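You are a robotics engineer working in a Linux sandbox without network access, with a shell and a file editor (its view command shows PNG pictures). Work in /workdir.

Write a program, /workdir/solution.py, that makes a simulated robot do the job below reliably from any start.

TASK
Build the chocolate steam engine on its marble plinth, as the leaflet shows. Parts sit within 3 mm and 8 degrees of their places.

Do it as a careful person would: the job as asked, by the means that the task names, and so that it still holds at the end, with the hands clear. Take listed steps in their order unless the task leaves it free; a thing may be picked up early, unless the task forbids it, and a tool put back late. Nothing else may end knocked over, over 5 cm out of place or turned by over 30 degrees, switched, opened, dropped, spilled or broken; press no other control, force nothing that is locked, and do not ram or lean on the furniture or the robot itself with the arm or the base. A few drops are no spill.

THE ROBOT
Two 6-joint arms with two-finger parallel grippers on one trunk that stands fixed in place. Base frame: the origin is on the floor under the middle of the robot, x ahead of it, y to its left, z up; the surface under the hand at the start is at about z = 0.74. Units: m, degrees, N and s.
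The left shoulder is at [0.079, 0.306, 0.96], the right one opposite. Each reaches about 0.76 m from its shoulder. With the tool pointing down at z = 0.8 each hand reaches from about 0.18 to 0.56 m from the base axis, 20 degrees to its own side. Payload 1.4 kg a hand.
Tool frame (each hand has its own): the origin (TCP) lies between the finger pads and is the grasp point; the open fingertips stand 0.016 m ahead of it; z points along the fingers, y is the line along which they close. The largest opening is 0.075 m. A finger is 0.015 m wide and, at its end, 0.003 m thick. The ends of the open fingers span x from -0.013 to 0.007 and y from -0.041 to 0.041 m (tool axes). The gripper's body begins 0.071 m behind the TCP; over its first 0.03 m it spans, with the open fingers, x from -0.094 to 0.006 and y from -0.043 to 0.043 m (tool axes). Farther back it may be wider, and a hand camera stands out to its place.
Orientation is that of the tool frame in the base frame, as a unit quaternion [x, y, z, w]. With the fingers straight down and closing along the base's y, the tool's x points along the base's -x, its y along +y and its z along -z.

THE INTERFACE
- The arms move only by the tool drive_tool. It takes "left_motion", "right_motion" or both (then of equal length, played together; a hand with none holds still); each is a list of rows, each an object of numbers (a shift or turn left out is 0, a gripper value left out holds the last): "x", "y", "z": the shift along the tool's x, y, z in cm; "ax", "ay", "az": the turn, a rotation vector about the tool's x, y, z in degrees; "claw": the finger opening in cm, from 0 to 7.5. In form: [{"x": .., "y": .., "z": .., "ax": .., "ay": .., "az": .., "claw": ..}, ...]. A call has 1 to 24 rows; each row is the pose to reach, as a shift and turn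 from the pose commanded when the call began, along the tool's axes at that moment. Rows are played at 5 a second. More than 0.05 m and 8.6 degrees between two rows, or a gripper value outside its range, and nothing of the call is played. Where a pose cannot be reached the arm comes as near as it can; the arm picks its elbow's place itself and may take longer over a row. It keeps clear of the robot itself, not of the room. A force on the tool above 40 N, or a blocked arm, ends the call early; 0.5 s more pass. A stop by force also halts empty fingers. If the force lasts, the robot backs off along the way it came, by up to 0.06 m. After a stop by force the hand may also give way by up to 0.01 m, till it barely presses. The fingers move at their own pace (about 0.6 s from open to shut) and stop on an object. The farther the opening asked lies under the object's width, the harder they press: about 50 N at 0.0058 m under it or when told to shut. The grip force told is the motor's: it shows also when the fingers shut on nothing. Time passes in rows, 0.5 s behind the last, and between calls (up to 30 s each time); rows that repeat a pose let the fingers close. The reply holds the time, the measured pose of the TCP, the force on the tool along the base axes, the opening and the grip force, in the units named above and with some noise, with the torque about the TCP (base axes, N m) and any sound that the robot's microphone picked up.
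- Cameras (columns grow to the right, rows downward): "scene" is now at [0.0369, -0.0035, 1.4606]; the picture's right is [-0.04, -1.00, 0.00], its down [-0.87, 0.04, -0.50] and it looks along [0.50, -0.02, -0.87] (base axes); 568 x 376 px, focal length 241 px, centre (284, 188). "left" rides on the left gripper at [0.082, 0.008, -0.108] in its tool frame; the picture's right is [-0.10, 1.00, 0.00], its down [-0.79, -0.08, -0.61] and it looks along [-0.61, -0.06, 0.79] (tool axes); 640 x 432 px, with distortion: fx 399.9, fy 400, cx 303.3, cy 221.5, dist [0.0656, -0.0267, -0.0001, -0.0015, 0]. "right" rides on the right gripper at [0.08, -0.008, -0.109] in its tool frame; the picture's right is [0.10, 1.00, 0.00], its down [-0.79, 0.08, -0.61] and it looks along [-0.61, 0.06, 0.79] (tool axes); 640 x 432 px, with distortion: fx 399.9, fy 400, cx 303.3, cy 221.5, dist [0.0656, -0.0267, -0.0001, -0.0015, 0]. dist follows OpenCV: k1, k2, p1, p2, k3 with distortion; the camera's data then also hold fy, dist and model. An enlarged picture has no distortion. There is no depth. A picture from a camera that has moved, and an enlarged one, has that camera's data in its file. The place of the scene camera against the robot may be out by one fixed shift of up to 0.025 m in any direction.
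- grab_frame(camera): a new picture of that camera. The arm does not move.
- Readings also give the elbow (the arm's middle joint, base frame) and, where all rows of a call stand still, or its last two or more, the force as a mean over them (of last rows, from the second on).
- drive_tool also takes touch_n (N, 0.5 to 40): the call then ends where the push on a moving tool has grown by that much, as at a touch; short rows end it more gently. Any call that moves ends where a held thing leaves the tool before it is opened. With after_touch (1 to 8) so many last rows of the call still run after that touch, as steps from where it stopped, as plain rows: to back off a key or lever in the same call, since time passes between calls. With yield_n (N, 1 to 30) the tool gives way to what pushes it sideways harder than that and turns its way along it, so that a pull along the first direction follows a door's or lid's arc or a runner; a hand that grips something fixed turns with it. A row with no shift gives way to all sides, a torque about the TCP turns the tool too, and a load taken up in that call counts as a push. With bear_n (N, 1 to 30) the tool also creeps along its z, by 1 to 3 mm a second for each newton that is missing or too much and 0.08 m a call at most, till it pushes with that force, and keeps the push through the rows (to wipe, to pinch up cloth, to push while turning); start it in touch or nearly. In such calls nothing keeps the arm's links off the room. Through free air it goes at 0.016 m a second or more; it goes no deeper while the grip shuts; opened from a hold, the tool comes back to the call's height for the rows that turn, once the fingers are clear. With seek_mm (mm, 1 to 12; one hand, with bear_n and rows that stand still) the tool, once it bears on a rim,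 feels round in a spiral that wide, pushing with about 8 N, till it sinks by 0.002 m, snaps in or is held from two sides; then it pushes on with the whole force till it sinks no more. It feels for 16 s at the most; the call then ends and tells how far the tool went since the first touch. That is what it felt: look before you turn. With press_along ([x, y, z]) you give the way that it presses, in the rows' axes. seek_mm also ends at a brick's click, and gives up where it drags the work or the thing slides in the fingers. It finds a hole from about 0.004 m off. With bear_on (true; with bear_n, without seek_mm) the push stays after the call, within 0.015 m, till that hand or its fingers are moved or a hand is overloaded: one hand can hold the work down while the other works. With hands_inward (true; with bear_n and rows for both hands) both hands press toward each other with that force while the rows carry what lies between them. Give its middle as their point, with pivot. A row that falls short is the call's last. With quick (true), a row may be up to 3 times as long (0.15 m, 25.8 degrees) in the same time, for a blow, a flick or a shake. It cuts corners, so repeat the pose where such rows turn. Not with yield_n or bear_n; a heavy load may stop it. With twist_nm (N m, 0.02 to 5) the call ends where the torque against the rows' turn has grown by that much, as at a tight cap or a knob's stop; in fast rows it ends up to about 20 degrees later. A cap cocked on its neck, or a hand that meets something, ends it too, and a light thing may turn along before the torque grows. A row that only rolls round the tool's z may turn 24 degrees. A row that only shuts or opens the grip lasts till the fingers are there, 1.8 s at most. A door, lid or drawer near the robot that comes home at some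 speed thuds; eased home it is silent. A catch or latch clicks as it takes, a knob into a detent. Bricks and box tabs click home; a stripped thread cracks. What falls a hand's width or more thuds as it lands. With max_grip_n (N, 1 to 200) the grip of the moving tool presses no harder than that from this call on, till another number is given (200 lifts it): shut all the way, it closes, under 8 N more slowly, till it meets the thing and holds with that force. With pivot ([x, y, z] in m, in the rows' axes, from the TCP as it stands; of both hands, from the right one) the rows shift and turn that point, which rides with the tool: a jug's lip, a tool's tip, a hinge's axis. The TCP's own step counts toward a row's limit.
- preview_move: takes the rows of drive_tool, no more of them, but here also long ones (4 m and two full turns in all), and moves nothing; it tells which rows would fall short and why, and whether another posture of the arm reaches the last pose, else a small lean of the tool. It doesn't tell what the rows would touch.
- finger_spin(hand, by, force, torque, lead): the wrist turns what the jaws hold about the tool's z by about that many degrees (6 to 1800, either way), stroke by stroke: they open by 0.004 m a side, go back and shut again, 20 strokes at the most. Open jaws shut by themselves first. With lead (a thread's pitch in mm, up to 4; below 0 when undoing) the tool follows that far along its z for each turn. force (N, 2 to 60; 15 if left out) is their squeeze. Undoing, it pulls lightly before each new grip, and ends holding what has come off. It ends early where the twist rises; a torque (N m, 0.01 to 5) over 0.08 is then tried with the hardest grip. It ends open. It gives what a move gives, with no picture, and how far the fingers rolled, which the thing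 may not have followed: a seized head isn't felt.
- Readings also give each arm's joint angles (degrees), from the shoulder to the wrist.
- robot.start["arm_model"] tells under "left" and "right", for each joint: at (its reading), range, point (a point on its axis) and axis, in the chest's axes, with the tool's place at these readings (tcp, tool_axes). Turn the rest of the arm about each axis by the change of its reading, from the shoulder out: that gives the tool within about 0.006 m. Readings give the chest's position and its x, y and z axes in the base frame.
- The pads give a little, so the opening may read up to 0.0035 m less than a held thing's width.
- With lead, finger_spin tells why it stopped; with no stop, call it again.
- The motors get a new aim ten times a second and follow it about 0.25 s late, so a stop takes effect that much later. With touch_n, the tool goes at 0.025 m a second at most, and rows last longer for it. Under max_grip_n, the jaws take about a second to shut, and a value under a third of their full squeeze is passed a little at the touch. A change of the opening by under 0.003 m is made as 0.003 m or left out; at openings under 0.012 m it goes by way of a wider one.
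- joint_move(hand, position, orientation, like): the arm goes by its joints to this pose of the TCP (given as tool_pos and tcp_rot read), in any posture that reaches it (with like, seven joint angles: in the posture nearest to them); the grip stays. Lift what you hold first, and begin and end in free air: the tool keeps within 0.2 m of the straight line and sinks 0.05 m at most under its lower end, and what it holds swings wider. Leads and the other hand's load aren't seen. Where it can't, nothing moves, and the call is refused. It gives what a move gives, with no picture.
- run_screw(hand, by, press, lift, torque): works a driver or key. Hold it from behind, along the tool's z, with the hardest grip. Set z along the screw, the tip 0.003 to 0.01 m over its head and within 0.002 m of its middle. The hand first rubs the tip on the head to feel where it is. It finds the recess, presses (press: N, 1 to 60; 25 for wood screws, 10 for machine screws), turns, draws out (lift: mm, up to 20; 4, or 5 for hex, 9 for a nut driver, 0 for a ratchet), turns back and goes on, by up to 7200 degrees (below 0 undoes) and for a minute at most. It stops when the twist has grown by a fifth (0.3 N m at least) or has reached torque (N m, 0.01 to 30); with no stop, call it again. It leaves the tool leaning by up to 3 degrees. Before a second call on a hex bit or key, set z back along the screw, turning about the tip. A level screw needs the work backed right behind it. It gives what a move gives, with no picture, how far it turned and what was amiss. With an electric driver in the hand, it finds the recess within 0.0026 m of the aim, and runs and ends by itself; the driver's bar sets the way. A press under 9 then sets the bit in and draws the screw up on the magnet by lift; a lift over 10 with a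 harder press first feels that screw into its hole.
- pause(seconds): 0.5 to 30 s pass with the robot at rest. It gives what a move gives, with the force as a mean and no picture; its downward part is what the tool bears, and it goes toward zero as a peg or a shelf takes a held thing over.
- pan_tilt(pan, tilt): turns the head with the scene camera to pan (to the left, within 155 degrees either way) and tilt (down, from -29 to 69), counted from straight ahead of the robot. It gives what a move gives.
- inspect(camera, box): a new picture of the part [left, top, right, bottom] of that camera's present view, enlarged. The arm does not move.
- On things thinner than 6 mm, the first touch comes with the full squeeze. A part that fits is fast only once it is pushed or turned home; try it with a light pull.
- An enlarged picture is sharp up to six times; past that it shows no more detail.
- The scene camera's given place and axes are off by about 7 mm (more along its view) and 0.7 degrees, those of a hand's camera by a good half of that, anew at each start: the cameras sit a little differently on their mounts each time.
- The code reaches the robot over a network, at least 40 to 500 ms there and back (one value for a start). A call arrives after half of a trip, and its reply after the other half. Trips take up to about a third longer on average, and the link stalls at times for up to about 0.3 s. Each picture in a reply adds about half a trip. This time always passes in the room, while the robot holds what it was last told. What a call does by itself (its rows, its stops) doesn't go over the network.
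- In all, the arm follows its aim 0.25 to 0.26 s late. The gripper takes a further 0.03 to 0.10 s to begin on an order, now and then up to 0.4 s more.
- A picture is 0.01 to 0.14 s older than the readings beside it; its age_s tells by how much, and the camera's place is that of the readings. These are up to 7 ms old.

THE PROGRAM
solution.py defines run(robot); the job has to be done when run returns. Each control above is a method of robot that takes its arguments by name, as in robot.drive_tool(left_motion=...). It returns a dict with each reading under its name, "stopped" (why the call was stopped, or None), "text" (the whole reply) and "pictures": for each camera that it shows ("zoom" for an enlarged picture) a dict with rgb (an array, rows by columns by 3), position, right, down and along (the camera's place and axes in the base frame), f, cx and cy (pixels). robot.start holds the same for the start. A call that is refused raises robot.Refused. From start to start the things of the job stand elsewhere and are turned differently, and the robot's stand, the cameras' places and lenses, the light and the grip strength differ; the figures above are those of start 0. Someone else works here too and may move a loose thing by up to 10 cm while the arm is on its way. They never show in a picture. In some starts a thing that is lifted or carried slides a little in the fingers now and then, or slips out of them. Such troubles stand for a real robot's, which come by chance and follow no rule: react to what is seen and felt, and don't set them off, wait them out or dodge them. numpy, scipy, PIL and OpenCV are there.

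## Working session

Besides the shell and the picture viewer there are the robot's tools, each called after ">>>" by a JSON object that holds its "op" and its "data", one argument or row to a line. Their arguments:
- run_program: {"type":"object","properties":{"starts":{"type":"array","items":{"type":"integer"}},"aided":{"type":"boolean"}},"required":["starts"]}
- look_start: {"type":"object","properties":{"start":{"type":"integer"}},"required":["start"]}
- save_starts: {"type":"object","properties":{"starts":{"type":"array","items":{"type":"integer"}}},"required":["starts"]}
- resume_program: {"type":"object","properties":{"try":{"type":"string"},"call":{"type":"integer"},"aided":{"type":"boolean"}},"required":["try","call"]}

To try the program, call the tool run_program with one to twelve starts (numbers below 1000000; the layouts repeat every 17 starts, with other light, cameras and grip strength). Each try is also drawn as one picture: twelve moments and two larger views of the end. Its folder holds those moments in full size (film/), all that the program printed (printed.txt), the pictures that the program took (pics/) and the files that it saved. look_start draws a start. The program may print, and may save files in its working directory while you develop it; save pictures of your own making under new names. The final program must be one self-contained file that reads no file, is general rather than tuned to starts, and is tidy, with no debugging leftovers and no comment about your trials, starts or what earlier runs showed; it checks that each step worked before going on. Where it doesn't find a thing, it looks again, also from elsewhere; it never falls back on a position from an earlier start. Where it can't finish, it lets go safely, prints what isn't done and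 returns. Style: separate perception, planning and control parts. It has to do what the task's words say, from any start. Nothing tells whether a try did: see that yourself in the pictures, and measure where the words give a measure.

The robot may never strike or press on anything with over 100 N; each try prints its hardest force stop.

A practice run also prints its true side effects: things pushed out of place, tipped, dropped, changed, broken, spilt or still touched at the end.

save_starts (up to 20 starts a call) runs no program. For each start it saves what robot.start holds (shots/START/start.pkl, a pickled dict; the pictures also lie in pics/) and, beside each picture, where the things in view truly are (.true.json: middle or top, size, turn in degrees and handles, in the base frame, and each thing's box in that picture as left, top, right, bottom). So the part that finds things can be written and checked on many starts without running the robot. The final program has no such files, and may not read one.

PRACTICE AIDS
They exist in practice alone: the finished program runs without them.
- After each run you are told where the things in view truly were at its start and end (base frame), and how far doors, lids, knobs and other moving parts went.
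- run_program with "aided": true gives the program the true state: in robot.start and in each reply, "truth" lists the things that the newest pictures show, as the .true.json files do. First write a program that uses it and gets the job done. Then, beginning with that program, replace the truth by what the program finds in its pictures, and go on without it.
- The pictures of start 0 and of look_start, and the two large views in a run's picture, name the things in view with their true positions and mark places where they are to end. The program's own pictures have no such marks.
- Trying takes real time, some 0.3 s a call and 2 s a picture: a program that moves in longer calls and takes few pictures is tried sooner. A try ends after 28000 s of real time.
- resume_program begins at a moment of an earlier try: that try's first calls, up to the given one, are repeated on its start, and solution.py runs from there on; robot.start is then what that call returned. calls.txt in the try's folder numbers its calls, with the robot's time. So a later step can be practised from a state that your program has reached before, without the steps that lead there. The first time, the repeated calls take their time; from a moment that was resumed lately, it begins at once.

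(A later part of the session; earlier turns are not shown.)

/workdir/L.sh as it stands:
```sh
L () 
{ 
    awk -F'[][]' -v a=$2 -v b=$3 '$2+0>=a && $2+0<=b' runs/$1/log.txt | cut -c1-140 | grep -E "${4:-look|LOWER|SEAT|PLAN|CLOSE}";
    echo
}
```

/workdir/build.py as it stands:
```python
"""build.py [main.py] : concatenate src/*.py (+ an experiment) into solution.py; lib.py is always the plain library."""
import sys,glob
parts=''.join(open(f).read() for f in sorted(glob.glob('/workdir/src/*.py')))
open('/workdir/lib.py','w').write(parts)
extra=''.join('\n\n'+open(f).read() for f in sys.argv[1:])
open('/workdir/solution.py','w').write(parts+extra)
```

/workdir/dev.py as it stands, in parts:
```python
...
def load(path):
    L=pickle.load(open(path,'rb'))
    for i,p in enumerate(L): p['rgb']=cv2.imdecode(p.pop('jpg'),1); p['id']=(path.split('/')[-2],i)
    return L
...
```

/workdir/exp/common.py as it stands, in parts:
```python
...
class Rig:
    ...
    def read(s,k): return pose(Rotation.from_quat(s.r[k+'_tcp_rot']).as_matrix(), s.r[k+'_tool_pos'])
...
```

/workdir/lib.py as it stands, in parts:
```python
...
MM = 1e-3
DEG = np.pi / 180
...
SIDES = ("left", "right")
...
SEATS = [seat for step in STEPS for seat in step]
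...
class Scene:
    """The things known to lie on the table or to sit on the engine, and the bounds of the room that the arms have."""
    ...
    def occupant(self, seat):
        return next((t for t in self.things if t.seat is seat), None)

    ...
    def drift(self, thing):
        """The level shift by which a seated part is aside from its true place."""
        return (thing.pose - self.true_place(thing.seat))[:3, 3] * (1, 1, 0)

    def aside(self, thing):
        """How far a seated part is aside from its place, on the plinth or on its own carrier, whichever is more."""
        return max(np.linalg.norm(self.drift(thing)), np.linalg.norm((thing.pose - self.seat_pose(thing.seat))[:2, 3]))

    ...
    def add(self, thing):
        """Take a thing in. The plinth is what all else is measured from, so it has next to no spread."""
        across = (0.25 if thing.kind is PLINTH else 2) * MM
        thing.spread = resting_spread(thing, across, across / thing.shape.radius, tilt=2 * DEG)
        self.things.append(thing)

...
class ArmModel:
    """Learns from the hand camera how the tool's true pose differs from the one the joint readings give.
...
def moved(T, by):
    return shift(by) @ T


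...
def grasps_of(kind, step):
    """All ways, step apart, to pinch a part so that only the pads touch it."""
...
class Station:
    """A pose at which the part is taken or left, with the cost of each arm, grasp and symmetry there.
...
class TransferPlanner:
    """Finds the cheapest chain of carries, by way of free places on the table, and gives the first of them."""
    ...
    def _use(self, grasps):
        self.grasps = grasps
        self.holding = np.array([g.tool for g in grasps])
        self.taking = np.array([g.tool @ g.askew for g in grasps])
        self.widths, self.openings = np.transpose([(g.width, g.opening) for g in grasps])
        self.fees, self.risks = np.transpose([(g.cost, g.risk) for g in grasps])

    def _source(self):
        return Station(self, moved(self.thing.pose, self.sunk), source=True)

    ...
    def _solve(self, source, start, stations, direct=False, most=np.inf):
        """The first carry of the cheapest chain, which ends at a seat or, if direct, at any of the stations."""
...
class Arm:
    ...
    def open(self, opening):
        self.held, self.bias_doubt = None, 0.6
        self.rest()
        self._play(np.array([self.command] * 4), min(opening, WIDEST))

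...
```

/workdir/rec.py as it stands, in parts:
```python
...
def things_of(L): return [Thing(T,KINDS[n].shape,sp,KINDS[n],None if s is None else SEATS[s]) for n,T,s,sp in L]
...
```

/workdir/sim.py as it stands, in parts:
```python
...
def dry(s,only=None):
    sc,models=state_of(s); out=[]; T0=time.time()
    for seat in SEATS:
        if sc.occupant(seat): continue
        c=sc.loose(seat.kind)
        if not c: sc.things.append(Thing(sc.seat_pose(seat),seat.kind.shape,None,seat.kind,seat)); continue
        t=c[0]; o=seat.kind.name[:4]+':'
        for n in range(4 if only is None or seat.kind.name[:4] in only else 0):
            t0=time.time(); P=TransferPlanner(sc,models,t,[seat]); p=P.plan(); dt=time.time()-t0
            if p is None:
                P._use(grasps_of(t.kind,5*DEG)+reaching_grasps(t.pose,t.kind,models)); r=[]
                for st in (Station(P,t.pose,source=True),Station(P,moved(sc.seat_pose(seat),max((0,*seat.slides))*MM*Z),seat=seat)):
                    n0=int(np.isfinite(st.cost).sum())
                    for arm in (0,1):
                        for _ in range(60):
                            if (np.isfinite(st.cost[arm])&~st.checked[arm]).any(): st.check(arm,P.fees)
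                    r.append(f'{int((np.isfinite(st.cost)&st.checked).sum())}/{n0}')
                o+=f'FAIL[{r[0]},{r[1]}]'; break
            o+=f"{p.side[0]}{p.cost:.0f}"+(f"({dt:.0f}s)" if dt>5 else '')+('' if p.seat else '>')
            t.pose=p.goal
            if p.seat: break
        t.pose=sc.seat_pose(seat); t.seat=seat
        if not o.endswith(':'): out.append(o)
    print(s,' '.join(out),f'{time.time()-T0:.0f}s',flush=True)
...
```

```bash
cd /workdir && head -30 src/10_geometry.py && grep -n "def bunker_shape" -A14 src/40_catalogue.py && cat src/64_sliding.py && cat src/70_control.py
```

```text
"""Builds the chocolate steam engine on its marble plinth.

Perception fits solid models of the parts to the edges in the cameras' pictures, and learns the arms' errors from the
hand cameras. Planning picks arm, grasp and free ways, with regrasps on the table where one carry won't do. Control
moves the arms to true poses. The job puts the parts on in the leaflet's order, and checks each of them.
"""
import contextlib
import functools
import itertools
from dataclasses import dataclass, field

import cv2
import numpy as np
from scipy.optimize import least_squares, linprog
from scipy.spatial.transform import Rotation

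MM = 1e-3
DEG = np.pi / 180
X, Y, Z = np.eye(3)


# ======================================================================================
# Geometry
# ======================================================================================

def unit(v):
    v = np.asarray(v, float)
    return v / np.maximum(np.linalg.norm(v, axis=-1, keepdims=True), 1e-12)


73:def bunker_shape():
74-    return Shape(walls(32.1, 53.1, 3.25, (0, 24), MILK) + [block(span(0, 31), span(0, 52), (7, 13), MILK),
75-                                                             block(span(0, 31), span(0, 2.4), (13, 19.4), MILK)])
76-
77-
78-def roof_shape():
79-    arch = [(-27, 5.8), (27, 5.8), (27, 11), (15.3, 15.8), (0, 17.9), (-15.3, 15.8), (-27, 11)]
80-    return Shape([prism(arch, span(0, 48), 0, CREAM), block(span(0, 33), span(0, 38.8), (0, 5.8), CREAM)])
81-
82-
83-def leaflet_shape():
84-    return Shape([prism([(0, 0), (267, 154), (267, 157), (0, 3)], span(0, 432), 1, WHITE)])
85-
86-
87-def turns_about(axis, count):


# ======================================================================================
# Planning: sliding things to where the arms can work on them
# ======================================================================================

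STROKE, FINGERTIP = 45 * MM, np.array([2, 0, 15]) * MM
SITE_SHIFT, SITE_TURN, OVERSHOOT = 33 * MM, 21 * DEG, 1.3
EASY_SEATING, HOPELESS_SEATING = 4.0, 25.0


def stays_clear(thing, goals, others):
    """For each goal, whether the thing can slide there without meeting the others."""
    ways = np.array([blend(thing.pose, goal, np.linspace(0, 1, 7)) for goal in goals])
    room = clearance(moved(ways, 4 * MM * Z), part_balls(thing.shape), others, 3 * MM, False)
    return room.min(1) > room[:, 0] - 0.5 * MM


def is_precarious(thing, transfer):
    """Whether a low part lies so far out that taking it in this way might well push it out of reach."""
    return transfer.taking_cost > 7 and stakes(thing.pose) > 3 and thing.corners[:, 2].max() < TABLE_Z + 42 * MM


def dragging_stroke(model, thing, others):
    """The tool pose at which the shut fingertips bear on a far part, and the shift that draws it in; or None."""
    outward = unit((thing.centre - ARM_BASE[model.side]) * (1, 1, 0))
    pulls = -STROKE * rot(np.array([0, 20, -20, 40, -40, 60, -60])[:, None] * DEG * Z) @ outward
    pull = pulls[stays_clear(thing, moved(thing.pose, pulls), others).argmax()]
    beyond, tilt, roll = np.reshape(np.meshgrid(np.linspace(-0.8, 0.4, 13), np.arange(30, 81, 5) * DEG,
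                                                np.arange(-90, 91, 30) * DEG), (3, -1, 1))
    spots = thing.centre + beyond * ((thing.corners - thing.centre) @ outward).max() * outward
    tools = pose(hand_turns(np.arctan2(outward[1], outward[0]), tilt, roll), spots) @ shift(-FINGERTIP)
    lifts, balls = np.arange(thing.shape.radius, -10 * MM, -1 * MM)[:, None] * Z, hand_balls(0)
    touches = clearance(moved(tools, lifts[:, None]), balls[balls[:, 2] > 0], [thing], 1 * MM, False) < 0
    tools = moved(tools, lifts[touches.argmax(0)])
    sweep = moved(tools, np.array([0 * Z, 15 * MM * Z, pull / 2, pull])[:, None])
    room = model.joints(sweep, 1)[1].min(0)
    clear = clearance(sweep, balls, others, 10 * MM).min(0)
    tips_only = touches.any(0) & (clearance(tools, balls, [thing], 1 * MM, False) > -1.5 * MM)
    fine = tips_only & (room > 1 * DEG) & (clear > 1 * MM)
    worth = 3 * beyond[:, 0] - tilt[:, 0] + clear / (10 * MM) + np.minimum(room / (8 * DEG), 1)
    return (tools[np.where(fine, worth, -np.inf).argmax()], pull) if fine.any() else None


def awkwardness(scene, models, T, seats):
    """For each of these seats, how much harder than is easy it would be to fill with the plinth at that pose."""
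    site, costs = Scene(), []
    site.things = [t.at(T) if t.kind is PLINTH else t for t in scene.things if t.kind in FIXTURES]
    for seat in SEATS:
        part = Thing(site.seat_pose(seat), seat.kind.shape, None, seat.kind, seat)
        if seat in seats:
            costs.append(TransferPlanner(site, models, part, [seat]).seating_cost(HOPELESS_SEATING))
        site.things.append(part)
    return np.maximum(np.array(costs) - EASY_SEATING, 0)


def better_site(scene, models):
    """A slide of the bare plinth, by a little, that makes the engine much easier to build; None if there is none."""
    plinth = scene.first(PLINTH)
    present = awkwardness(scene, models, plinth.pose, SEATS)
    if present.sum() < 8:
        return None
    shifts = np.vstack([0 * X, SITE_SHIFT * turns_about(Z, 8)[2:7, :3, 0]])
    turns = pose(rot(np.array([0, -SITE_TURN, SITE_TURN])[:, None] * Z))
    poses = moved(plinth.pose @ turns, shifts[:, None]).reshape(-1, 4, 4)[1:]
    farther = [blend(plinth.pose, T, 1.1) for T in poses]
    poses = poses[stays_clear(plinth, farther, scene.without(plinth) + scene.bounds)]
    worst = [SEATS[k] for k in np.argsort(-present)[:4]]
    poses = sorted(poses, key=lambda T: awkwardness(scene, models, T, worst).sum())[:4]
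    fees = [awkwardness(scene, models, T, SEATS).sum() for T in poses]
    transfer = TransferPlanner(scene, models, plinth, []).plan_slide(poses, fees) if poses else None
    return transfer if transfer and transfer.cost < present.sum() - 3 else None


# ======================================================================================
# Control: the head and the arms
# ======================================================================================

GUARD_N = 15


class Trouble(Exception):
    """A step has not worked out; the job goes on from a fresh look."""


class SceneChanged(Trouble):
    """Something doesn't lie where it is believed to."""


class Rig:
    """The robot, with its latest readings."""

    def __init__(self, robot):
        self.robot, self.readings = robot, dict(robot.start)

    def call(self, control, **arguments):
        try:
            reply = getattr(self.robot, control)(**arguments)
        except self.robot.Refused as refusal:
            raise Trouble(f"{control} was refused: {refusal}") from refusal
        self.readings.update(reply)
        return reply

    def picture(self, camera, box):
        return self.call("inspect", camera=camera, box=[float(edge) for edge in box])["pictures"]["zoom"]

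    def frame_size(self, camera):
        return np.array(self.robot.start["pictures"][camera]["rgb"].shape[1::-1])

    def enlarged(self, camera, pixel, zoom):
        """A picture of the part of the camera's view round that pixel."""
        size = self.frame_size(camera)
        corner = np.clip(pixel - size / zoom / 2, 0, size - size / zoom)
        return self.picture(camera, [*corner, *(corner + size / zoom)])


class Head:
    """Takes in the whole table with the scene camera."""
    ZOOM, AIMS = 3, ((0, 56), (15, 48), (-15, 48), (0, 64))

    def __init__(self, rig):
        self.rig, self.camera, self.aims = rig, None, itertools.cycle(self.AIMS)

    def look_elsewhere(self):
        self.camera = None

    def view(self):
        if self.camera is None:
            pan, tilt = next(self.aims)
            self.rig.call("pan_tilt", pan=pan, tilt=tilt)
        self.rig.call("pause", seconds=0.5)
        whole = self.rig.call("grab_frame", camera="scene")["pictures"]["scene"]
        if self.camera is None:
            self.camera = Body(camera_pose(whole["position"], whole["right"], whole["along"]), None,
                               spread_of(15 * MM, 0.7 * DEG))
        corners = apply(inv(self.camera.pose), [(x, y, TABLE_Z) for x in (0.2, 0.95) for y in (-0.66, 0.76)])
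        pixels = corners[:, :2] / corners[:, 2:] * whole["f"] + (whole["cx"], whole["cy"])
        size = self.rig.frame_size("scene")
        low, high, tile = np.maximum(pixels.min(0), 0), np.minimum(pixels.max(0), size), size / self.ZOOM
        centres = [np.linspace(a + t / 2, b - t / 2, int(np.ceil((b - a) / t))) for a, b, t in zip(low, high, tile)]
        tiles = [self.rig.enlarged("scene", np.array(centre), self.ZOOM) for centre in itertools.product(*centres)]
        rgb, f, centre = stitch(whole, tiles, self.ZOOM)
        return View(rgb, f, centre, self.camera, table_tint(rgb))


class Arm:
    """Moves one arm to true poses, and takes pictures with its camera. held is a part given in the tool frame."""
    ZOOM = 2
    JOINT_LAG = np.array([0.13, 0.35, 0.18, 0.15, 0.19, 0.18]) * DEG
    JOINT_STIFFNESS = np.array([80, 80, 80, 14, 13, 13])
    MOST_BIAS = np.repeat([12 * MM, 3 * DEG], 3)

    def __init__(self, rig, scene, side):
        self.rig, self.scene, self.side, self.model = rig, scene, side, ArmModel(side)
        self.held, self.held_width, self.load, self.tint = None, 0.0, 0.0, None
        self.command, self.bias, self.bias_doubt = self.reading, np.zeros(6), 0.5

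    def _read(self, name):
        return self.rig.readings[f"{self.side}_{name}"]

    @property
    def reading(self):
        return pose(Rotation.from_quat(self._read("tcp_rot")).as_matrix(), self._read("tool_pos"))

    @property
    def q(self):
        return inverse(self.side, self.reading)[0]

    @property
    def tool(self):
        return self.model.tool(self.q)

    @property
    def gap(self):
        return self._read("finger_gap")

    @property
    def point(self):
        """The point of the tool that matters most."""
        return self.held.centre if self.held else PAD

    def _joints(self, poses):
        return np.array([self.model.nearest_joints(T, self.point) for T in poses])

    def _play(self, commands, opening=None, **options):
        """Play rows to these poses. The robot counts them from its last command, so that is kept track of."""
        pairs = list(zip([self.command, *commands], commands))
        counts = [int(np.max(np.divide(pose_gap(a, b), (48 * MM, 8 * DEG)))) + 1 for a, b in pairs]
        commands = np.vstack([blend(a, b, np.arange(1, n + 1) / n) for (a, b), n in zip(pairs, counts)])
        claw = {} if opening is None else {"claw": 100 * float(opening)}
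        for part in np.array_split(commands, -(-len(commands) // 24)):
            steps = pose_step(inv(self.command) @ part) * np.repeat([100, 1 / DEG], 3)
            rows = [dict(zip(("x", "y", "z", "ax", "ay", "az"), step.tolist()), **claw) for step in steps]
            reply = self.rig.call("drive_tool", **{f"{self.side}_motion": rows}, **options)
            stop = reply["stopped"] or ("as far as the arm can" in reply["text"] and "out of reach")
            self.command, self.bias_doubt = (self.reading, 0.8) if stop else (part[-1], self.bias_doubt)
            if self.held and self.gap < self.held_width - 5 * MM:
                kind, self.held, self.load = self.held.kind, None, 0.0
                raise Trouble(f"the {kind.name} has slipped out of the fingers")
            if stop:
                raise Trouble(f"the {self.side} arm was stopped: {stop}")

    def _sag(self, q):
        """How far the joints give way, at these readings, to each newton that pulls the held part down."""
        nudged = forward(self.side, q[:, None] + 1e-4 * np.eye(7, 6, -1))
        heights = apply(nudged, [self.point])[..., 0, 2]
        return (heights[:, 1:] - heights[:, :1]) / 1e-4 / self.JOINT_STIFFNESS

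    def _drive(self, q, opening=None, free=True, **options):
        """Go through rows of joint readings, leading each joint by what friction and load hold it back.

        What is missed at the end of a move in free air is put down, in part, to the last command or the load.
        """
        leads = [np.zeros(6)]
        for step in np.diff([self.q, *q], axis=0):
            leads.append(np.clip(leads[-1] + step, -self.JOINT_LAG, self.JOINT_LAG))
        led = forward(self.side, q + leads[1:] + self.load * self._sag(q))
        led = inverse(self.side, pose(rot(self.bias[3:]) @ led[:, :3, :3], led[:, :3, 3] + self.bias[:3]))[0]
        self._play(forward(self.side, within_limits(led, 0.3 * DEG)), opening, **options)
        wanted = forward(self.side, q[-1])
        if pose_gap(self.reading, wanted)[0] > 4 * MM:
            self.rig.call("pause", seconds=1)
        if free:
            got = self.reading
            self.bias += self.bias_doubt * np.r_[wanted[:3, 3] - got[:3, 3], rotvec(wanted[:3, :3] @ got[:3, :3].T)]
            self.bias = np.clip(self.bias, -self.MOST_BIAS, self.MOST_BIAS)
            self.bias_doubt = max(self.bias_doubt / (1 + self.bias_doubt), 0.25)

    def _follow(self, q, stride, opening=None, **options):
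        """Go through these joint readings by at most stride a row, easing in and out."""
        poses = forward(self.side, q)
        distance, angle = pose_gap(poses[:-1], poses[1:])
        turn = np.maximum(angle, 1.3 * np.abs(np.diff(q[:, :3], axis=0)).max(1))
        progress = np.r_[0, np.cumsum(np.maximum(distance / stride, turn / (7 * DEG)) + 1e-9)]
        rows = int(np.ceil(progress[-1])) + 2
        weights = np.minimum(np.minimum(np.arange(rows) + 1, rows - np.arange(rows)), 2)
        marks = progress[-1] * np.cumsum(weights) / weights.sum()
        along = np.stack([np.interp(marks, progress, joint) for joint in q.T], 1)
        for part in np.array_split(along, -(-rows // 23)):
            self._drive(np.vstack([part, part[-1]]), opening, **options)

    def balls(self, opening):
        balls = hand_balls(opening)
        if self.held:
            carried = part_balls(self.held.shape)
            balls = np.vstack([balls, np.column_stack([apply(self.held.pose, carried[:, :3]), carried[:, 3]])])
        return balls

    def travel(self, goal, opening=None, margin=18 * MM):
        """Go to the joint readings goal on a way that is clear of everything."""
        goal = within_limits(goal, 1.5 * DEG)
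        way = free_way(self.model, self.q, goal, self.balls(max(self.gap, opening or 0)), self.scene.obstacles, margin)
        if way is None:
            raise Trouble(f"there is no free way for the {self.side} arm")
        self._follow(way, (30 if self.held else 40) * MM, opening)

    def line(self, goal, stride=10 * MM, **options):
        """Go straight to a true pose."""
        self._follow(np.vstack([self.q, self._joints(blend(self.tool, goal, np.arange(1, 9) / 8))]), stride, **options)

    def miss(self, goal, point=PAD):
        """How far a point given in the tool frame is from where the goal has it, and the turn that is left."""
        return apply(goal, point) - apply(self.tool, point), pose_gap(self.tool, goal)[1]

    def settle(self, goal, across, up, point=PAD, turn=0.8 * DEG, tries=3):
        """Make up for the joints' friction and sag, till the tool is that near to a true pose; tells whether it is."""
        for attempt in range(tries + 1):
            offset, angle = self.miss(goal, point)
            if np.linalg.norm(offset[:2]) < across and abs(offset[2]) < up and angle < turn:
                return True
            if attempt >= 2 and np.linalg.norm(offset) > 7.5 * MM:
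                raise Trouble(f"the {self.side} arm doesn't get where it should")
            if attempt < tries:
                self._drive(self._joints(blend(self.tool, goal, [0.5, 1]))[[0, 1, 1, 1]])
        return False

    def creep(self, goal, point):
        """Go straight down to a true pose, in steps too short to press hard on anything; tells whether it got there."""
        count = int(pose_gap(self.tool, goal)[0] / (4 * MM)) + 1
        for step in blend(self.tool, goal, np.arange(1, count + 1) / count):
            self.line(step, 5 * MM, free=False, touch_n=GUARD_N)
            if self.miss(step, point)[0][2] < -6 * MM:
                return False
        return True

    def haul(self, goal):
        """Drag what the fingers hold or bear on toward a true pose, and make up for how far it lags."""
        bias = self.bias.copy()
        for _ in range(2):
            self.line(goal, 5 * MM)
        self.bias = bias

    def bear(self, load):
        """Stay in place, pulling the held part straight up with that many newtons; below 0 that presses it down."""
        self.load = load
        self._drive(np.array([self.q] * 4), free=False)

    def press(self, force):
        """Press the held part straight down with about that force, and ease off by what the joints have given."""
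        before, weight = self.reading, self.load
        self.bear(-force)
        self.load = weight
        self._play(np.array([moved(self.reading, np.clip((before - self.reading)[2, 3], 0, 2 * MM) * Z)] * 3))

    def hold(self, part):
        """Take note of the part between the shut fingers, and take up its weight."""
        self.held, self.held_width, self.load = part, self.gap, part.kind.weight_n

    def rest(self):
        """Stop pushing, even against the joints' friction, which the fingers shake off as they move."""
        self.load = 0.0
        self._play(np.array([self.reading] * 2))

    def open(self, opening):
        self.held, self.bias_doubt = None, 0.6
        self.rest()
        self._play(np.array([self.command] * 4), min(opening, WIDEST))

    def close(self, force):
        self.rest()
        self._play(np.array([self.command] * 2), 0, max_grip_n=force)
        self.rig.call("pause", seconds=0.5)
        self.bias_doubt = 0.7

    def view(self, focus=None, bare=False):
        """What the hand camera sees, in finer detail round the focus; bare leaves the hand itself in the picture."""
        self.rig.call("pause", seconds=0.5)
        whole = self.rig.picture(self.side, [0, 0, *self.rig.frame_size(self.side)])
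        camera = self.model.camera(self.q)
        local = apply(inv(camera.pose), self.tool[:3, 3] if focus is None else focus)
        pixel = local[:2] / max(local[2], 0.05) * whole["f"] + (whole["cx"], whole["cy"])
        rgb, f, centre = stitch(whole, [self.rig.enlarged(self.side, pixel, self.ZOOM)], self.ZOOM)
        if bare:
            tints = [table_tint(rgb)] + [self.tint] * (self.tint is not None)
            self.tint = max(tints, key=lambda tint: tint[1] - tint[0])
            return View(rgb, f, centre, Body(self.model.mount), self.tint)
        to_camera = inv(self.model.mount)
        riders = [Body(to_camera, shape) for shape in finger_shapes(self.gap)]
        if self.held:
            riders.append(Body(to_camera @ self.held.pose, self.held.shape))
        return View(rgb, f, centre, camera, self.tint, riders)
```

```bash
cd /workdir && python3 build.py >/dev/null && cat > tmp/t.py <<'E'
from rec import *
import glob,os,dataclasses
def slide(pl,poses,spare,step):
    pl._use([dataclasses.replace(g,spare=spare) for g in grasps_of(pl.kind,step*DEG)])
    return pl._solve(pl._source(),None,[Station(pl,T,0) for T in poses],direct=True)
for d in sorted(glob.glob('/workdir/runs/02[89]_*'))[int(os.environ['K'])::2]:
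    S=[pickle.load(open(f,'rb')) for f in sorted(glob.glob(d+'/state*.pkl'))]
    S=[s for s in S if sum(t[2] is not None for t in s['things'])>=12]
    if not S: continue
    for s in S[:3]:
        sc=Scene(); sc.things=things_of(s['things']); models=[]
        for side in SIDES:
            m=ArmModel(side); a=s['arms'][side]; m.state,m.covariance,m.mount,m.last_q=a[:4]; models.append(m)
        out=''
        if sc.occupant(SEATS[13]): continue
        for seat in SEATS[11:13]:
            t=sc.occupant(seat)
            if not t: continue
            out+=f' | {t.kind.name[:3]} {sc.aside(t)*1e3:.1f}:'
            for spare in (10,7,5,4):
                p=slide(TransferPlanner(sc,models,t,[]),[moved(t.pose,-sc.drift(t))],spare*MM,15)
                out+=(f' {p.cost:.0f}' if p else ' -')
        print(os.path.basename(d)[2:].replace('start',''),out,flush=True)
E
(K=0 python3 -c "exec(open('tmp/t.py').read())" > tmp/o0.txt 2>&1 & K=1 python3 -c "exec(open('tmp/t.py').read())" > tmp/o1.txt 2>&1; wait); cat tmp/o0.txt tmp/o1.txt
```

```text
8_18  | tru 1.4: 5 5 5 5
8_18  | tru 1.9: 6 6 6 6
8_18  | tru 1.1: 6 5 5 5 | tru 1.9: 7 6 6 6
8_40  | tru 1.5: 18 16 16 16
8_40  | tru 1.5: 18 16 16 16
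8_40  | tru 1.5: 18 16 16 16
8_45  | tru 1.8: 6 6 6 6
8_45  | tru 2.2: 7 7 7 7
8_45  | tru 1.2: 5 5 5 5 | tru 2.2: 10 10 8 8
8_54  | tru 1.2: 6 6 6 6
8_54  | tru 1.2: 6 6 6 6
8_54  | tru 1.2: 6 6 6 6
9_19  | tru 1.3: 5 5 4 4
9_19  | tru 1.3: 5 5 4 4
9_19  | tru 1.3: 5 5 4 4
9_25  | tru 3.0: 6 6 6 6
9_25  | tru 3.0: 6 6 6 6
9_25  | tru 2.2: 8 7 6 6 | tru 2.6: 7 6 6 6
9_47  | tru 1.3: 8 8 8 8
9_47  | tru 1.3: 8 8 8 8
9_47  | tru 1.3: 8 8 8 8
9_50  | tru 1.2: 7 7 7 7
9_50  | tru 1.3: 7 6 6 6
9_50  | tru 1.3: 7 6 6 6
8_21  | tru 1.5: 12 12 12 12
8_21  | tru 1.5: 12 12 12 12
8_21  | tru 1.5: 12 12 12 12
8_43  | tru 1.5: 6 6 6 6
8_43  | tru 1.5: 6 6 6 6
8_43  | tru 1.5: 6 6 6 6
8_46  | tru 3.1: 6 6 6 6
8_46  | tru 3.1: 6 6 6 6
8_46  | tru 3.0: 6 6 6 6 | tru 1.2: 8 7 7 7
9_24  | tru 3.9: - - - -
9_24  | tru 3.9: - - - -
9_24  | tru 3.9: - - - -
9_34  | tru 2.2: 6 6 6 6
9_34  | tru 2.2: 6 6 6 6
9_34  | tru 2.3: 10 9 9 9 | tru 3.1: - - 7 7
9_49  | tru 2.7: 7 7 7 7
9_49  | tru 2.7: 7 7 7 7
9_49  | tru 2.4: - - - - | tru 2.5: 10 10 10 10
```

```bash
cd /workdir && for d in runs/02[89]_*; do echo "== $(basename $d)"; grep -E "PLAN truffle in hand.*seat|SEATED.*truffle" $d/log.txt | cut -c1-120; grep -E -B8 "SEATED.*truffle" $d/log.txt | grep LOWERED | cut -c1-80; done
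```

```text
== 028_start18
[ 682] PLAN truffle in hand -> l cost 1.8/0 w19 seat11 (446,109,853) 1v yaw-136 0s
[ 720] SEATED True truffle [-1.2 -0.7 0.] 0.3
[ 741] PLAN truffle in hand -> l cost 1.8/0 w20 seat12 (446,84,855) 1v yaw134 0s
[ 770] SEATED True truffle [-1. 0.7 0.] 0.3
[ 837] SEATED True truffle [-1.2 -0.2 -0.] 0.3
[ 855] SEATED True truffle [-0.9 0.4 0.] 0.2
[ 710] LOWERED True [-0.3 -0.1 0.2] 0.4
[ 760] LOWERED True [0.6 -0.1 0.7] 0.1
== 028_start21
[1036] PLAN truffle in hand -> l cost 3.5/0 w19 seat11 (654,161,853) 31v yaw-70 0s
[1088] SEATED True truffle [1. -1.2 0.1] 0.3
[1151] PLAN truffle in hand -> l cost 4.6/0 w20 seat12 (672,153,854) 44v yaw125 0s
[1187] PLAN truffle in hand -> l cost 7.2/0 w20 seat12 (672,153,853) 44v yaw125 0s
[1221] SEATED True truffle [0.3 -0.6 0.] 0.2
[1261] SEATED True truffle [0.8 -0.6 -0.] 0.2
[1273] SEATED True truffle [0.6 -0.6 0.1] 0.1
[1356] SEATED True truffle [1. -0.8 0.] 0.1
[1368] SEATED True truffle [0.4 -0.8 0.] 0.2
[1210] LOWERED True [-0.4 -0.4 0.4] 0.4
== 028_start40
[ 667] PLAN truffle in hand -> r cost 6.5/0 w20 seat12 (559,26,852) 43v yaw-97 1s
[ 705] SEATED True truffle [0.8 0.6 0.1] 0.1
[ 767] PLAN truffle in hand -> l cost 5.4/0 w19 seat11 (557,59,858) 29v yaw173 0s
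[ 806] SEATED True truffle [0.3 -0.4 0.1] 0.1
[ 881] SEATED True truffle [0.6 -0.2 0.] 0.1
[ 889] SEATED True truffle [0.4 0.3 -0.] 0.1
[ 694] LOWERED True [0.5 1.3 -2.4] 0.4
== 028_start43
[ 674] PLAN truffle in hand -> l cost 2.2/0 w18 seat12 (481,184,853) 28v yaw-99 0s
[ 722] SEATED True truffle [0.5 0.5 -0.1] 0.1
[ 783] PLAN truffle in hand -> l cost 1.7/0 w19 seat11 (485,156,855) 1v yaw141 0s
[ 823] SEATED True truffle [0.8 0.3 -0.] 0.2
[ 887] SEATED True truffle [0.4 0.8 -0.] 0.1
[ 904] SEATED True truffle [0.7 0.3 0.1] 0.0
== 028_start45
[ 767] PLAN truffle in hand -> l cost 3.7/0 w19 seat11 (372,71,851) 28v yaw-136 0s
[ 792] SEATED True truffle [1.2 -0.9 -0.] 0.2
[ 822] PLAN truffle in hand -> r cost 3.2/0 w19 seat12 (348,89,852) 45v yaw-17 0s
[ 887] SEATED True truffle [-1. 0.6 0.1] 0.1
[ 949] SEATED True truffle [0.7 -1.1 -0.] 0.1
[ 960] SEATED True truffle [-0.6 0.9 0.] 0.1
[ 782] LOWERED True [-0.3 -0.2 -0.2] 0.8
== 028_start46
[ 914] PLAN truffle in hand -> r cost 1.5/0 w19 seat11 (336,61,855) 1v yaw131 0s
[ 944] SEATED True truffle [1.7 0.7 -0.] 0.1
[ 971] PLAN truffle in hand -> r cost 2.0/0 w19 seat12 (364,54,854) 30v yaw131 0s
[1002] SEATED True truffle [0.5 -1.1 -0.] 0.2
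[1074] SEATED True truffle [1.8 0.2 0.1] 0.2
[1081] SEATED True truffle [0.5 -1.3 -0.] 0.2
== 028_start54
[ 716] PLAN truffle in hand -> l cost 0.6/0 w18 seat12 (470,153,855) 2v yaw-143 0s
[ 750] SEATED True truffle [0.2 -0.7 0.] 0.1
[ 815] PLAN truffle in hand -> l cost 2.5/0 w20 seat11 (476,128,856) 1v yaw127 0s
[ 846] SEATED True truffle [0.6 -1.1 0.1] 0.2
[ 923] SEATED True truffle [-0.1 -0.4 0.] 0.0
[ 935] SEATED True truffle [0.8 -0.1 0.] 0.1
[ 836] LOWERED True [-0.2 0. -0.4] 0.5
== 028_start56
== 029_start19
[ 979] PLAN truffle in hand -> r cost 17.9/0 w20 seat11 (450,172,848) 68v yaw179 1s
[1029] SEATED True truffle [-0.1 -1.4 0.1] 0.5
[1127] PLAN truffle in hand -> l cost 1.4/0 w19 seat12 (487,174,853) 2v yaw-135 0s
[1164] SEATED True truffle [-2.1 1.4 0.] 0.3
[1238] SEATED True truffle [-0.8 0.5 -0.] 0.2
[1154] LOWERED True [-0.4 0.8 -0.7] 0.2
== 029_start24
[ 866] PLAN truffle in hand -> l cost 2.0/0 w19 seat11 (564,60,853) 30v yaw-91 0s
[ 921] SEATED True truffle [-3.1 -0.5 -0.3] 0.5
[1012] PLAN truffle in hand -> l cost 13.7/0 w19 seat12 (563,29,862) 29v yaw178 1s
[1049] SEATED True truffle [0.6 -0. -0.] 0.2
[1172] SEATED True truffle [-2.6 -1.8 -0.3] 0.5
[1179] SEATED True truffle [0.4 -0.4 0.] 0.0
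[1039] LOWERED True [0.6 -0.1 -1.1] 1.0
== 029_start25
[ 849] PLAN truffle in hand -> l cost 2.5/0 w20 seat12 (469,205,852) 1v yaw146 0s
[ 894] SEATED True truffle [-1. 0.4 -0.] 0.1
[ 916] PLAN truffle in hand -> l cost 1.1/0 w19 seat11 (474,231,852) 14v yaw-124 0s
[ 960] SEATED True truffle [-1.7 -1. -0.1] 0.1
[1030] SEATED True truffle [-1.1 0.3 -0.] 0.1
[1045] SEATED True truffle [-2.6 -0.3 0.2] 0.4
== 029_start34
[ 825] PLAN truffle in hand -> r cost 2.3/0 w19 seat12 (496,-142,852) 1v yaw112 0s
[ 861] SEATED True truffle [-2.1 -0.6 0.] 0.1
[ 881] PLAN truffle in hand -> r cost 2.9/0 w20 seat11 (473,-141,857) 0v yaw142 0s
[ 933] SEATED True truffle [0.7 -1. -0.1] 0.1
[1013] SEATED True truffle [-2.2 -0.1 -0.] 0.1
[1025] SEATED True truffle [1.3 -1.1 -0.] 0.1
== 029_start47
[ 775] PLAN truffle in hand -> r cost 2.7/0 w20 seat12 (457,39,854) 29v yaw117 0s
[ 830] SEATED True truffle [0.1 0.1 0.] 0.1
[ 897] PLAN truffle in hand -> l cost 2.1/0 w19 seat11 (457,67,855) 0v yaw-138 0s
[ 939] SEATED True truffle [-0.9 -0.3 -0.] 0.1
[1020] SEATED True truffle [-0.8 -0.4 0.1] 0.1
[1036] SEATED True truffle [-0.8 -0.6 -0.] 0.2
== 029_start49
[ 749] PLAN truffle in hand -> r cost 1.8/0 w17 seat11 (543,-120,853) 3v yaw87 0s
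[ 778] SEATED True truffle [-2.7 -0.4 -0.] 0.4
[ 805] PLAN truffle in hand -> r cost 8.1/0 w19 seat12 (518,-131,852) 65v yaw87 0s
[ 837] SEATED True truffle [1.2 0.2 0.] 0.2
[ 971] SEATED True truffle [-2.3 -0.7 -0.1] 0.2
[ 974] SEATED True truffle [1.1 0.3 0.] 0.3
== 029_start50
[1032] PLAN truffle in hand -> l cost 1.8/0 w19 seat11 (470,98,853) 14v yaw-88 0s
[1076] SEATED True truffle [-0.8 0.5 0.] 0.3
[1213] SEATED True truffle [-0.9 0.6 0.] 0.6
[1323] PLAN truffle in hand -> r cost 1.5/0 w19 seat12 (452,75,855) 30v yaw-178 0s
[1345] SEATED True truffle [-1.2 0.6 0.] 0.1
[1339] LOWERED True [-1.9 -0.2 1.9] 0.8
== 029_start73
```

```bash
cd /workdir && . ./L.sh; L 029_start24 866 925 | cut -c1-140; echo; L 029_start49 749 780 | cut -c1-140; echo; L 029_start34 825 862 | cut -c1-140; cat src/62_paths.py | sed -n 60,99p
```

```text
[ 866] look159 d=0.4mm 0.1deg sup 0.91  held 0.84/84 [-0.3 -0.5 1.1 -0. -0.1 -0.]
[ 866] PLAN truffle in hand -> l cost 2.0/0 w19 seat11 (564,60,853) 30v yaw-91 0s
[ 871] look160 d=2.9mm 0.2deg sup 0.90  held 0.85/84 [-0.1 0.1 -0.1 -0.1 -0. -0.]
[ 878] look161 d=0.4mm 0.1deg sup 0.89  held 0.64/85 [0. 0.1 0. -0. 0. -0.]
[ 889] look162 d=1.1mm 0.2deg sup 0.87  held 0.74/85 [0. -0.1 0. 0. -0. 0.]
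[ 893] look163 d=0.1mm 0.1deg sup 0.88  held 0.75/85 [-0. 0.1 -0. -0. 0. -0.]
[ 901] look164 d=0.5mm 0.0deg sup 0.86  held 0.00/0 [-0. -0. -0. 0. 0. 0.]
[ 901] LOWERED True [-1.1 1.6 -1.9] 0.5
[ 907] look165 d=0.7mm 0.2deg sup 0.92  
[ 912] look166 d=1.6mm 0.2deg sup 0.89  
[ 916] look167 d=1.7mm 0.3deg sup 0.81 boar:0.03/168 
[ 921] look168 d=0.7mm 0.5deg sup 0.94  
[ 921] SEATED True truffle [-3.1 -0.5 -0.3] 0.5
[ 921] PLAN truffle (786,-390,761) 24v yaw-31 -> None 2s


[ 749] look136 d=0.9mm 0.1deg sup 0.85  held 0.77/81 [-0.4 0.2 0.4 1.5 -2.4 -0.]
[ 749] PLAN truffle in hand -> r cost 1.8/0 w17 seat11 (543,-120,853) 3v yaw87 0s
[ 754] look137 d=1.4mm 0.3deg sup 0.82 foot:0.42/82 held 0.89/82 [0.1 0.2 0.2 1.4 -0.2 0.1]
[ 758] look138 d=1.0mm 0.2deg sup 0.90  held 0.86/38 [0. -0.2 -0.1 -1.6 0.1 -0.1]
[ 762] look139 d=1.0mm 0.4deg sup 0.91  held 0.94/55 [0. 0.3 -0. -0.2 0.4 -0.]
[ 762] LOWERED True [-1.6 0.2 0.6] 0.5
[ 768] look140 d=0.1mm 0.3deg sup 0.89 foot:0.49/69 
[ 773] look141 d=0.6mm 0.3deg sup 0.90  
[ 778] look142 d=0.8mm 0.3deg sup 0.94  
[ 778] SEATED True truffle [-2.7 -0.4 -0.] 0.4
[ 778] PLAN truffle (552,-481,750) 90^ yaw-123 -> r cost 12.3/3 w20 seat12 (518,-131,852) 65v yaw88 from (546,-501,762) 29v yaw-92 1s


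[ 825] look139 d=0.5mm 0.1deg sup 0.81 plin:0.46/150 held 0.99/86 [-0.2 0.2 0.8 0.5 -0.5 -0.]
[ 825] PLAN truffle in hand -> r cost 2.3/0 w19 seat12 (496,-142,852) 1v yaw112 0s
[ 829] look140 d=0.5mm 0.2deg sup 0.86  held 0.99/87 [0. 0.1 0.1 0.1 -0.1 -0.]
[ 836] look141 d=1.4mm 0.1deg sup 0.86  held 0.93/57 [0. -0. -0. -0.5 0.1 -0.]
[ 842] look142 d=0.4mm 0.1deg sup 0.85  held 0.95/57 [0. -0. -0. -0.1 0. -0.]
[ 846] look143 d=0.3mm 0.1deg sup 0.87  held 0.87/45 [-0.2 0.1 -0.1 0.3 0. 0.]
[ 846] LOWERED True [-0.4 -0.2 -1.2] 0.2
[ 852] look144 d=1.6mm 0.1deg sup 0.85  
[ 857] look145 d=0.8mm 0.3deg sup 0.84  
[ 861] look146 d=0.9mm 0.3deg sup 0.91  
[ 861] SEATED True truffle [-2.1 -0.6 0.] 0.1
[ 861] PLAN truffle (353,-352,738) 1^ yaw0 -> r cost 5.5/2 w20 seat11 (473,-141,857) 0v yaw142 from (352,-352,767) 1v yaw60 2s


def parting_gap(tool, gap, obstacles):
    """The opening at which to leave a part that is held at that gap: as wide as the fingers have room for."""
    sweep = drawn_back(tool, np.linspace(0, HOVER, 6)[:, None])
    spares = SPARE_TO_LEAVE + np.array([1, 3, 5, 7, 10, 13]) * MM
    rooms = [clearance(sweep, hand_balls(gap + spare), obstacles, 10 * MM).min() for spare in spares]
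    return gap + spares[np.argmax(np.minimum(rooms, spares / 2 - 1 * MM))]


def hand_turns(heading, tilt, roll):
    """Orientations of a tool that leans by tilt from pointing down, toward that heading, and is rolled about itself."""
    return rot(heading * Z) @ rot((np.pi / 2 - tilt) * Y) @ rot(roll * X) @ TOOL_AT_ZERO


def viewpoints(model, obstacles, target, distance, count, margin, blockers=()):
    """Joint readings at which the hand camera has the target above the fingers and not behind the blockers.

    They are as unlike each other, and the readings of the last look, as may be.
    """
    outward = np.arctan2(*(target - ARM_BASE[model.side])[1::-1])
    angles = np.meshgrid(np.arange(-45, 46, 15), np.arange(-15, 61, 15), np.arange(-105, 106, 15))
    swing, tilt, roll = np.reshape(angles, (3, -1, 1)) * DEG
    R = hand_turns(outward + swing, tilt, roll)
    tools = pose(R, target - R @ apply(model.mount, distance * unit([0, -0.25, 1])))
    q, room = model.joints(tools, 1)
    sights = unit((tools @ model.mount)[:, :3, 3] - target)
    fine = np.flatnonzero((room > 10 * DEG) & (np.abs(q[:, 4]) < 50 * DEG) & (sights[:, 2] > 0.35))
    if len(fine):
        fine = fine[clearance(tools[fine], hand_balls(WIDEST)[::3], obstacles, margin) >= margin - 1e-9]
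    if not len(fine):
        return viewpoints(model, obstacles, target, distance + 0.04, count, margin, blockers) if distance < 0.35 else []
    q, sights = q[fine], sights[fine]
    lines = shift(target + np.linspace(15 * MM, 120 * MM, 12)[:, None, None] * sights)
    worth = 2 * sights[:, 2] - 3 * (clearance(lines, np.zeros((1, 4)), blockers, 4 * MM, False).min(0) < 3 * MM)
    last_sight = unit((model.tool(model.last_q) @ model.mount)[:3, 3] - target)
    traits, chosen = np.hstack([q, 3 * sights]), [np.r_[model.last_q, 3 * last_sight]]
    for _ in range(count):
        novelty = np.linalg.norm(traits[:, None] - chosen, axis=-1).min(1)
        chosen.append(traits[np.argmax(np.minimum(novelty, 2.5) + worth - 0.1 * np.abs(q[:, 4:]).sum(1))])
    return [trait[:6] for trait in chosen[1:]]
```

```bash
cd /workdir && cat > tmp/t.py <<'E'
from rec import *
import glob,os,dataclasses,time
def slide(pl,poses,spare,step,seat):
    pl._use([dataclasses.replace(g,spare=spare) for g in grasps_of(pl.kind,step*DEG)])
    return pl._solve(pl._source(),None,[Station(pl,T,0,seat) for T in poses],direct=True)
for d in ('029_start24','029_start49','029_start19'):
    d='/workdir/runs/'+d
    S=[pickle.load(open(f,'rb')) for f in sorted(glob.glob(d+'/state*.pkl'))]
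    S=[s for s in S if sum(t[2] is not None for t in s['things'])>=12]
    seen=set()
    for s in S:
        sc=Scene(); sc.things=things_of(s['things']); models=[]
        key=sum(t[2] is not None for t in s['things'])
        if key in seen: continue
        seen.add(key)
        for side in SIDES:
            m=ArmModel(side); a=s['arms'][side]; m.state,m.covariance,m.mount,m.last_q=a[:4]; models.append(m)
        out=''
        for seat in SEATS[11:13]:
            t=sc.occupant(seat)
            if not t: continue
            out+=f' | {t.kind.name[:3]} {sc.aside(t)*1e3:.1f}:'
            for spare,step,se in ((5,15,None),(5,15,seat),(5,5,None),(5,5,seat),(3,5,seat)):
                t0=time.time();p=slide(TransferPlanner(sc,models,t,[]),[moved(t.pose,-sc.drift(t))],spare*MM,step,se)
                out+=(f' {p.cost:.0f}' if p else ' -')+f'({time.time()-t0:.0f}s)'
        print(os.path.basename(d)[2:].replace('start',''),key,out,flush=True)
E
python3 -c "exec(open('tmp/t.py').read())"
```

```text
9_24 12  | tru 3.9: -(1s) -(1s) -(3s) -(3s) 15(2s)
9_24 13  | tru 2.9: 12(1s) 12(1s) 12(3s) 12(2s) 12(2s) | tru 0.6: -(1s) -(1s) 19(2s) 24(2s) 24(2s)
9_24 14  | tru 3.0: -(1s) -(1s) -(3s) -(3s) -(3s) | tru 0.3: -(1s) -(1s) -(2s) -(2s) -(2s)
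9_49 12  | tru 2.7: 7(1s) 7(1s) 7(3s) 7(2s) 7(2s)
9_49 13  | tru 2.4: -(1s) -(1s) 15(3s) 20(3s) 16(3s) | tru 2.5: 10(1s) 11(1s) 9(4s) 10(3s) 10(3s)
9_49 14  | tru 2.5: -(1s) -(1s) -(3s) -(3s) -(3s) | tru 2.2: 12(1s) 14(1s) 11(4s) 14(4s) 14(4s)
9_19 12  | tru 1.3: 4(1s) 4(1s) 4(3s) 4(3s) 4(3s)
9_19 13  | tru 1.9: 8(2s) 10(1s) 8(5s) 9(4s) 8(4s) | tru 2.7: 15(2s) 22(1s) 7(4s) 7(3s) 7(3s)
9_19 14  | tru 2.2: 7(2s) 9(2s) 7(5s) 9(4s) 8(4s) | tru 2.0: 11(2s) 11(2s) 10(5s) 10(4s) 9(4s)
```

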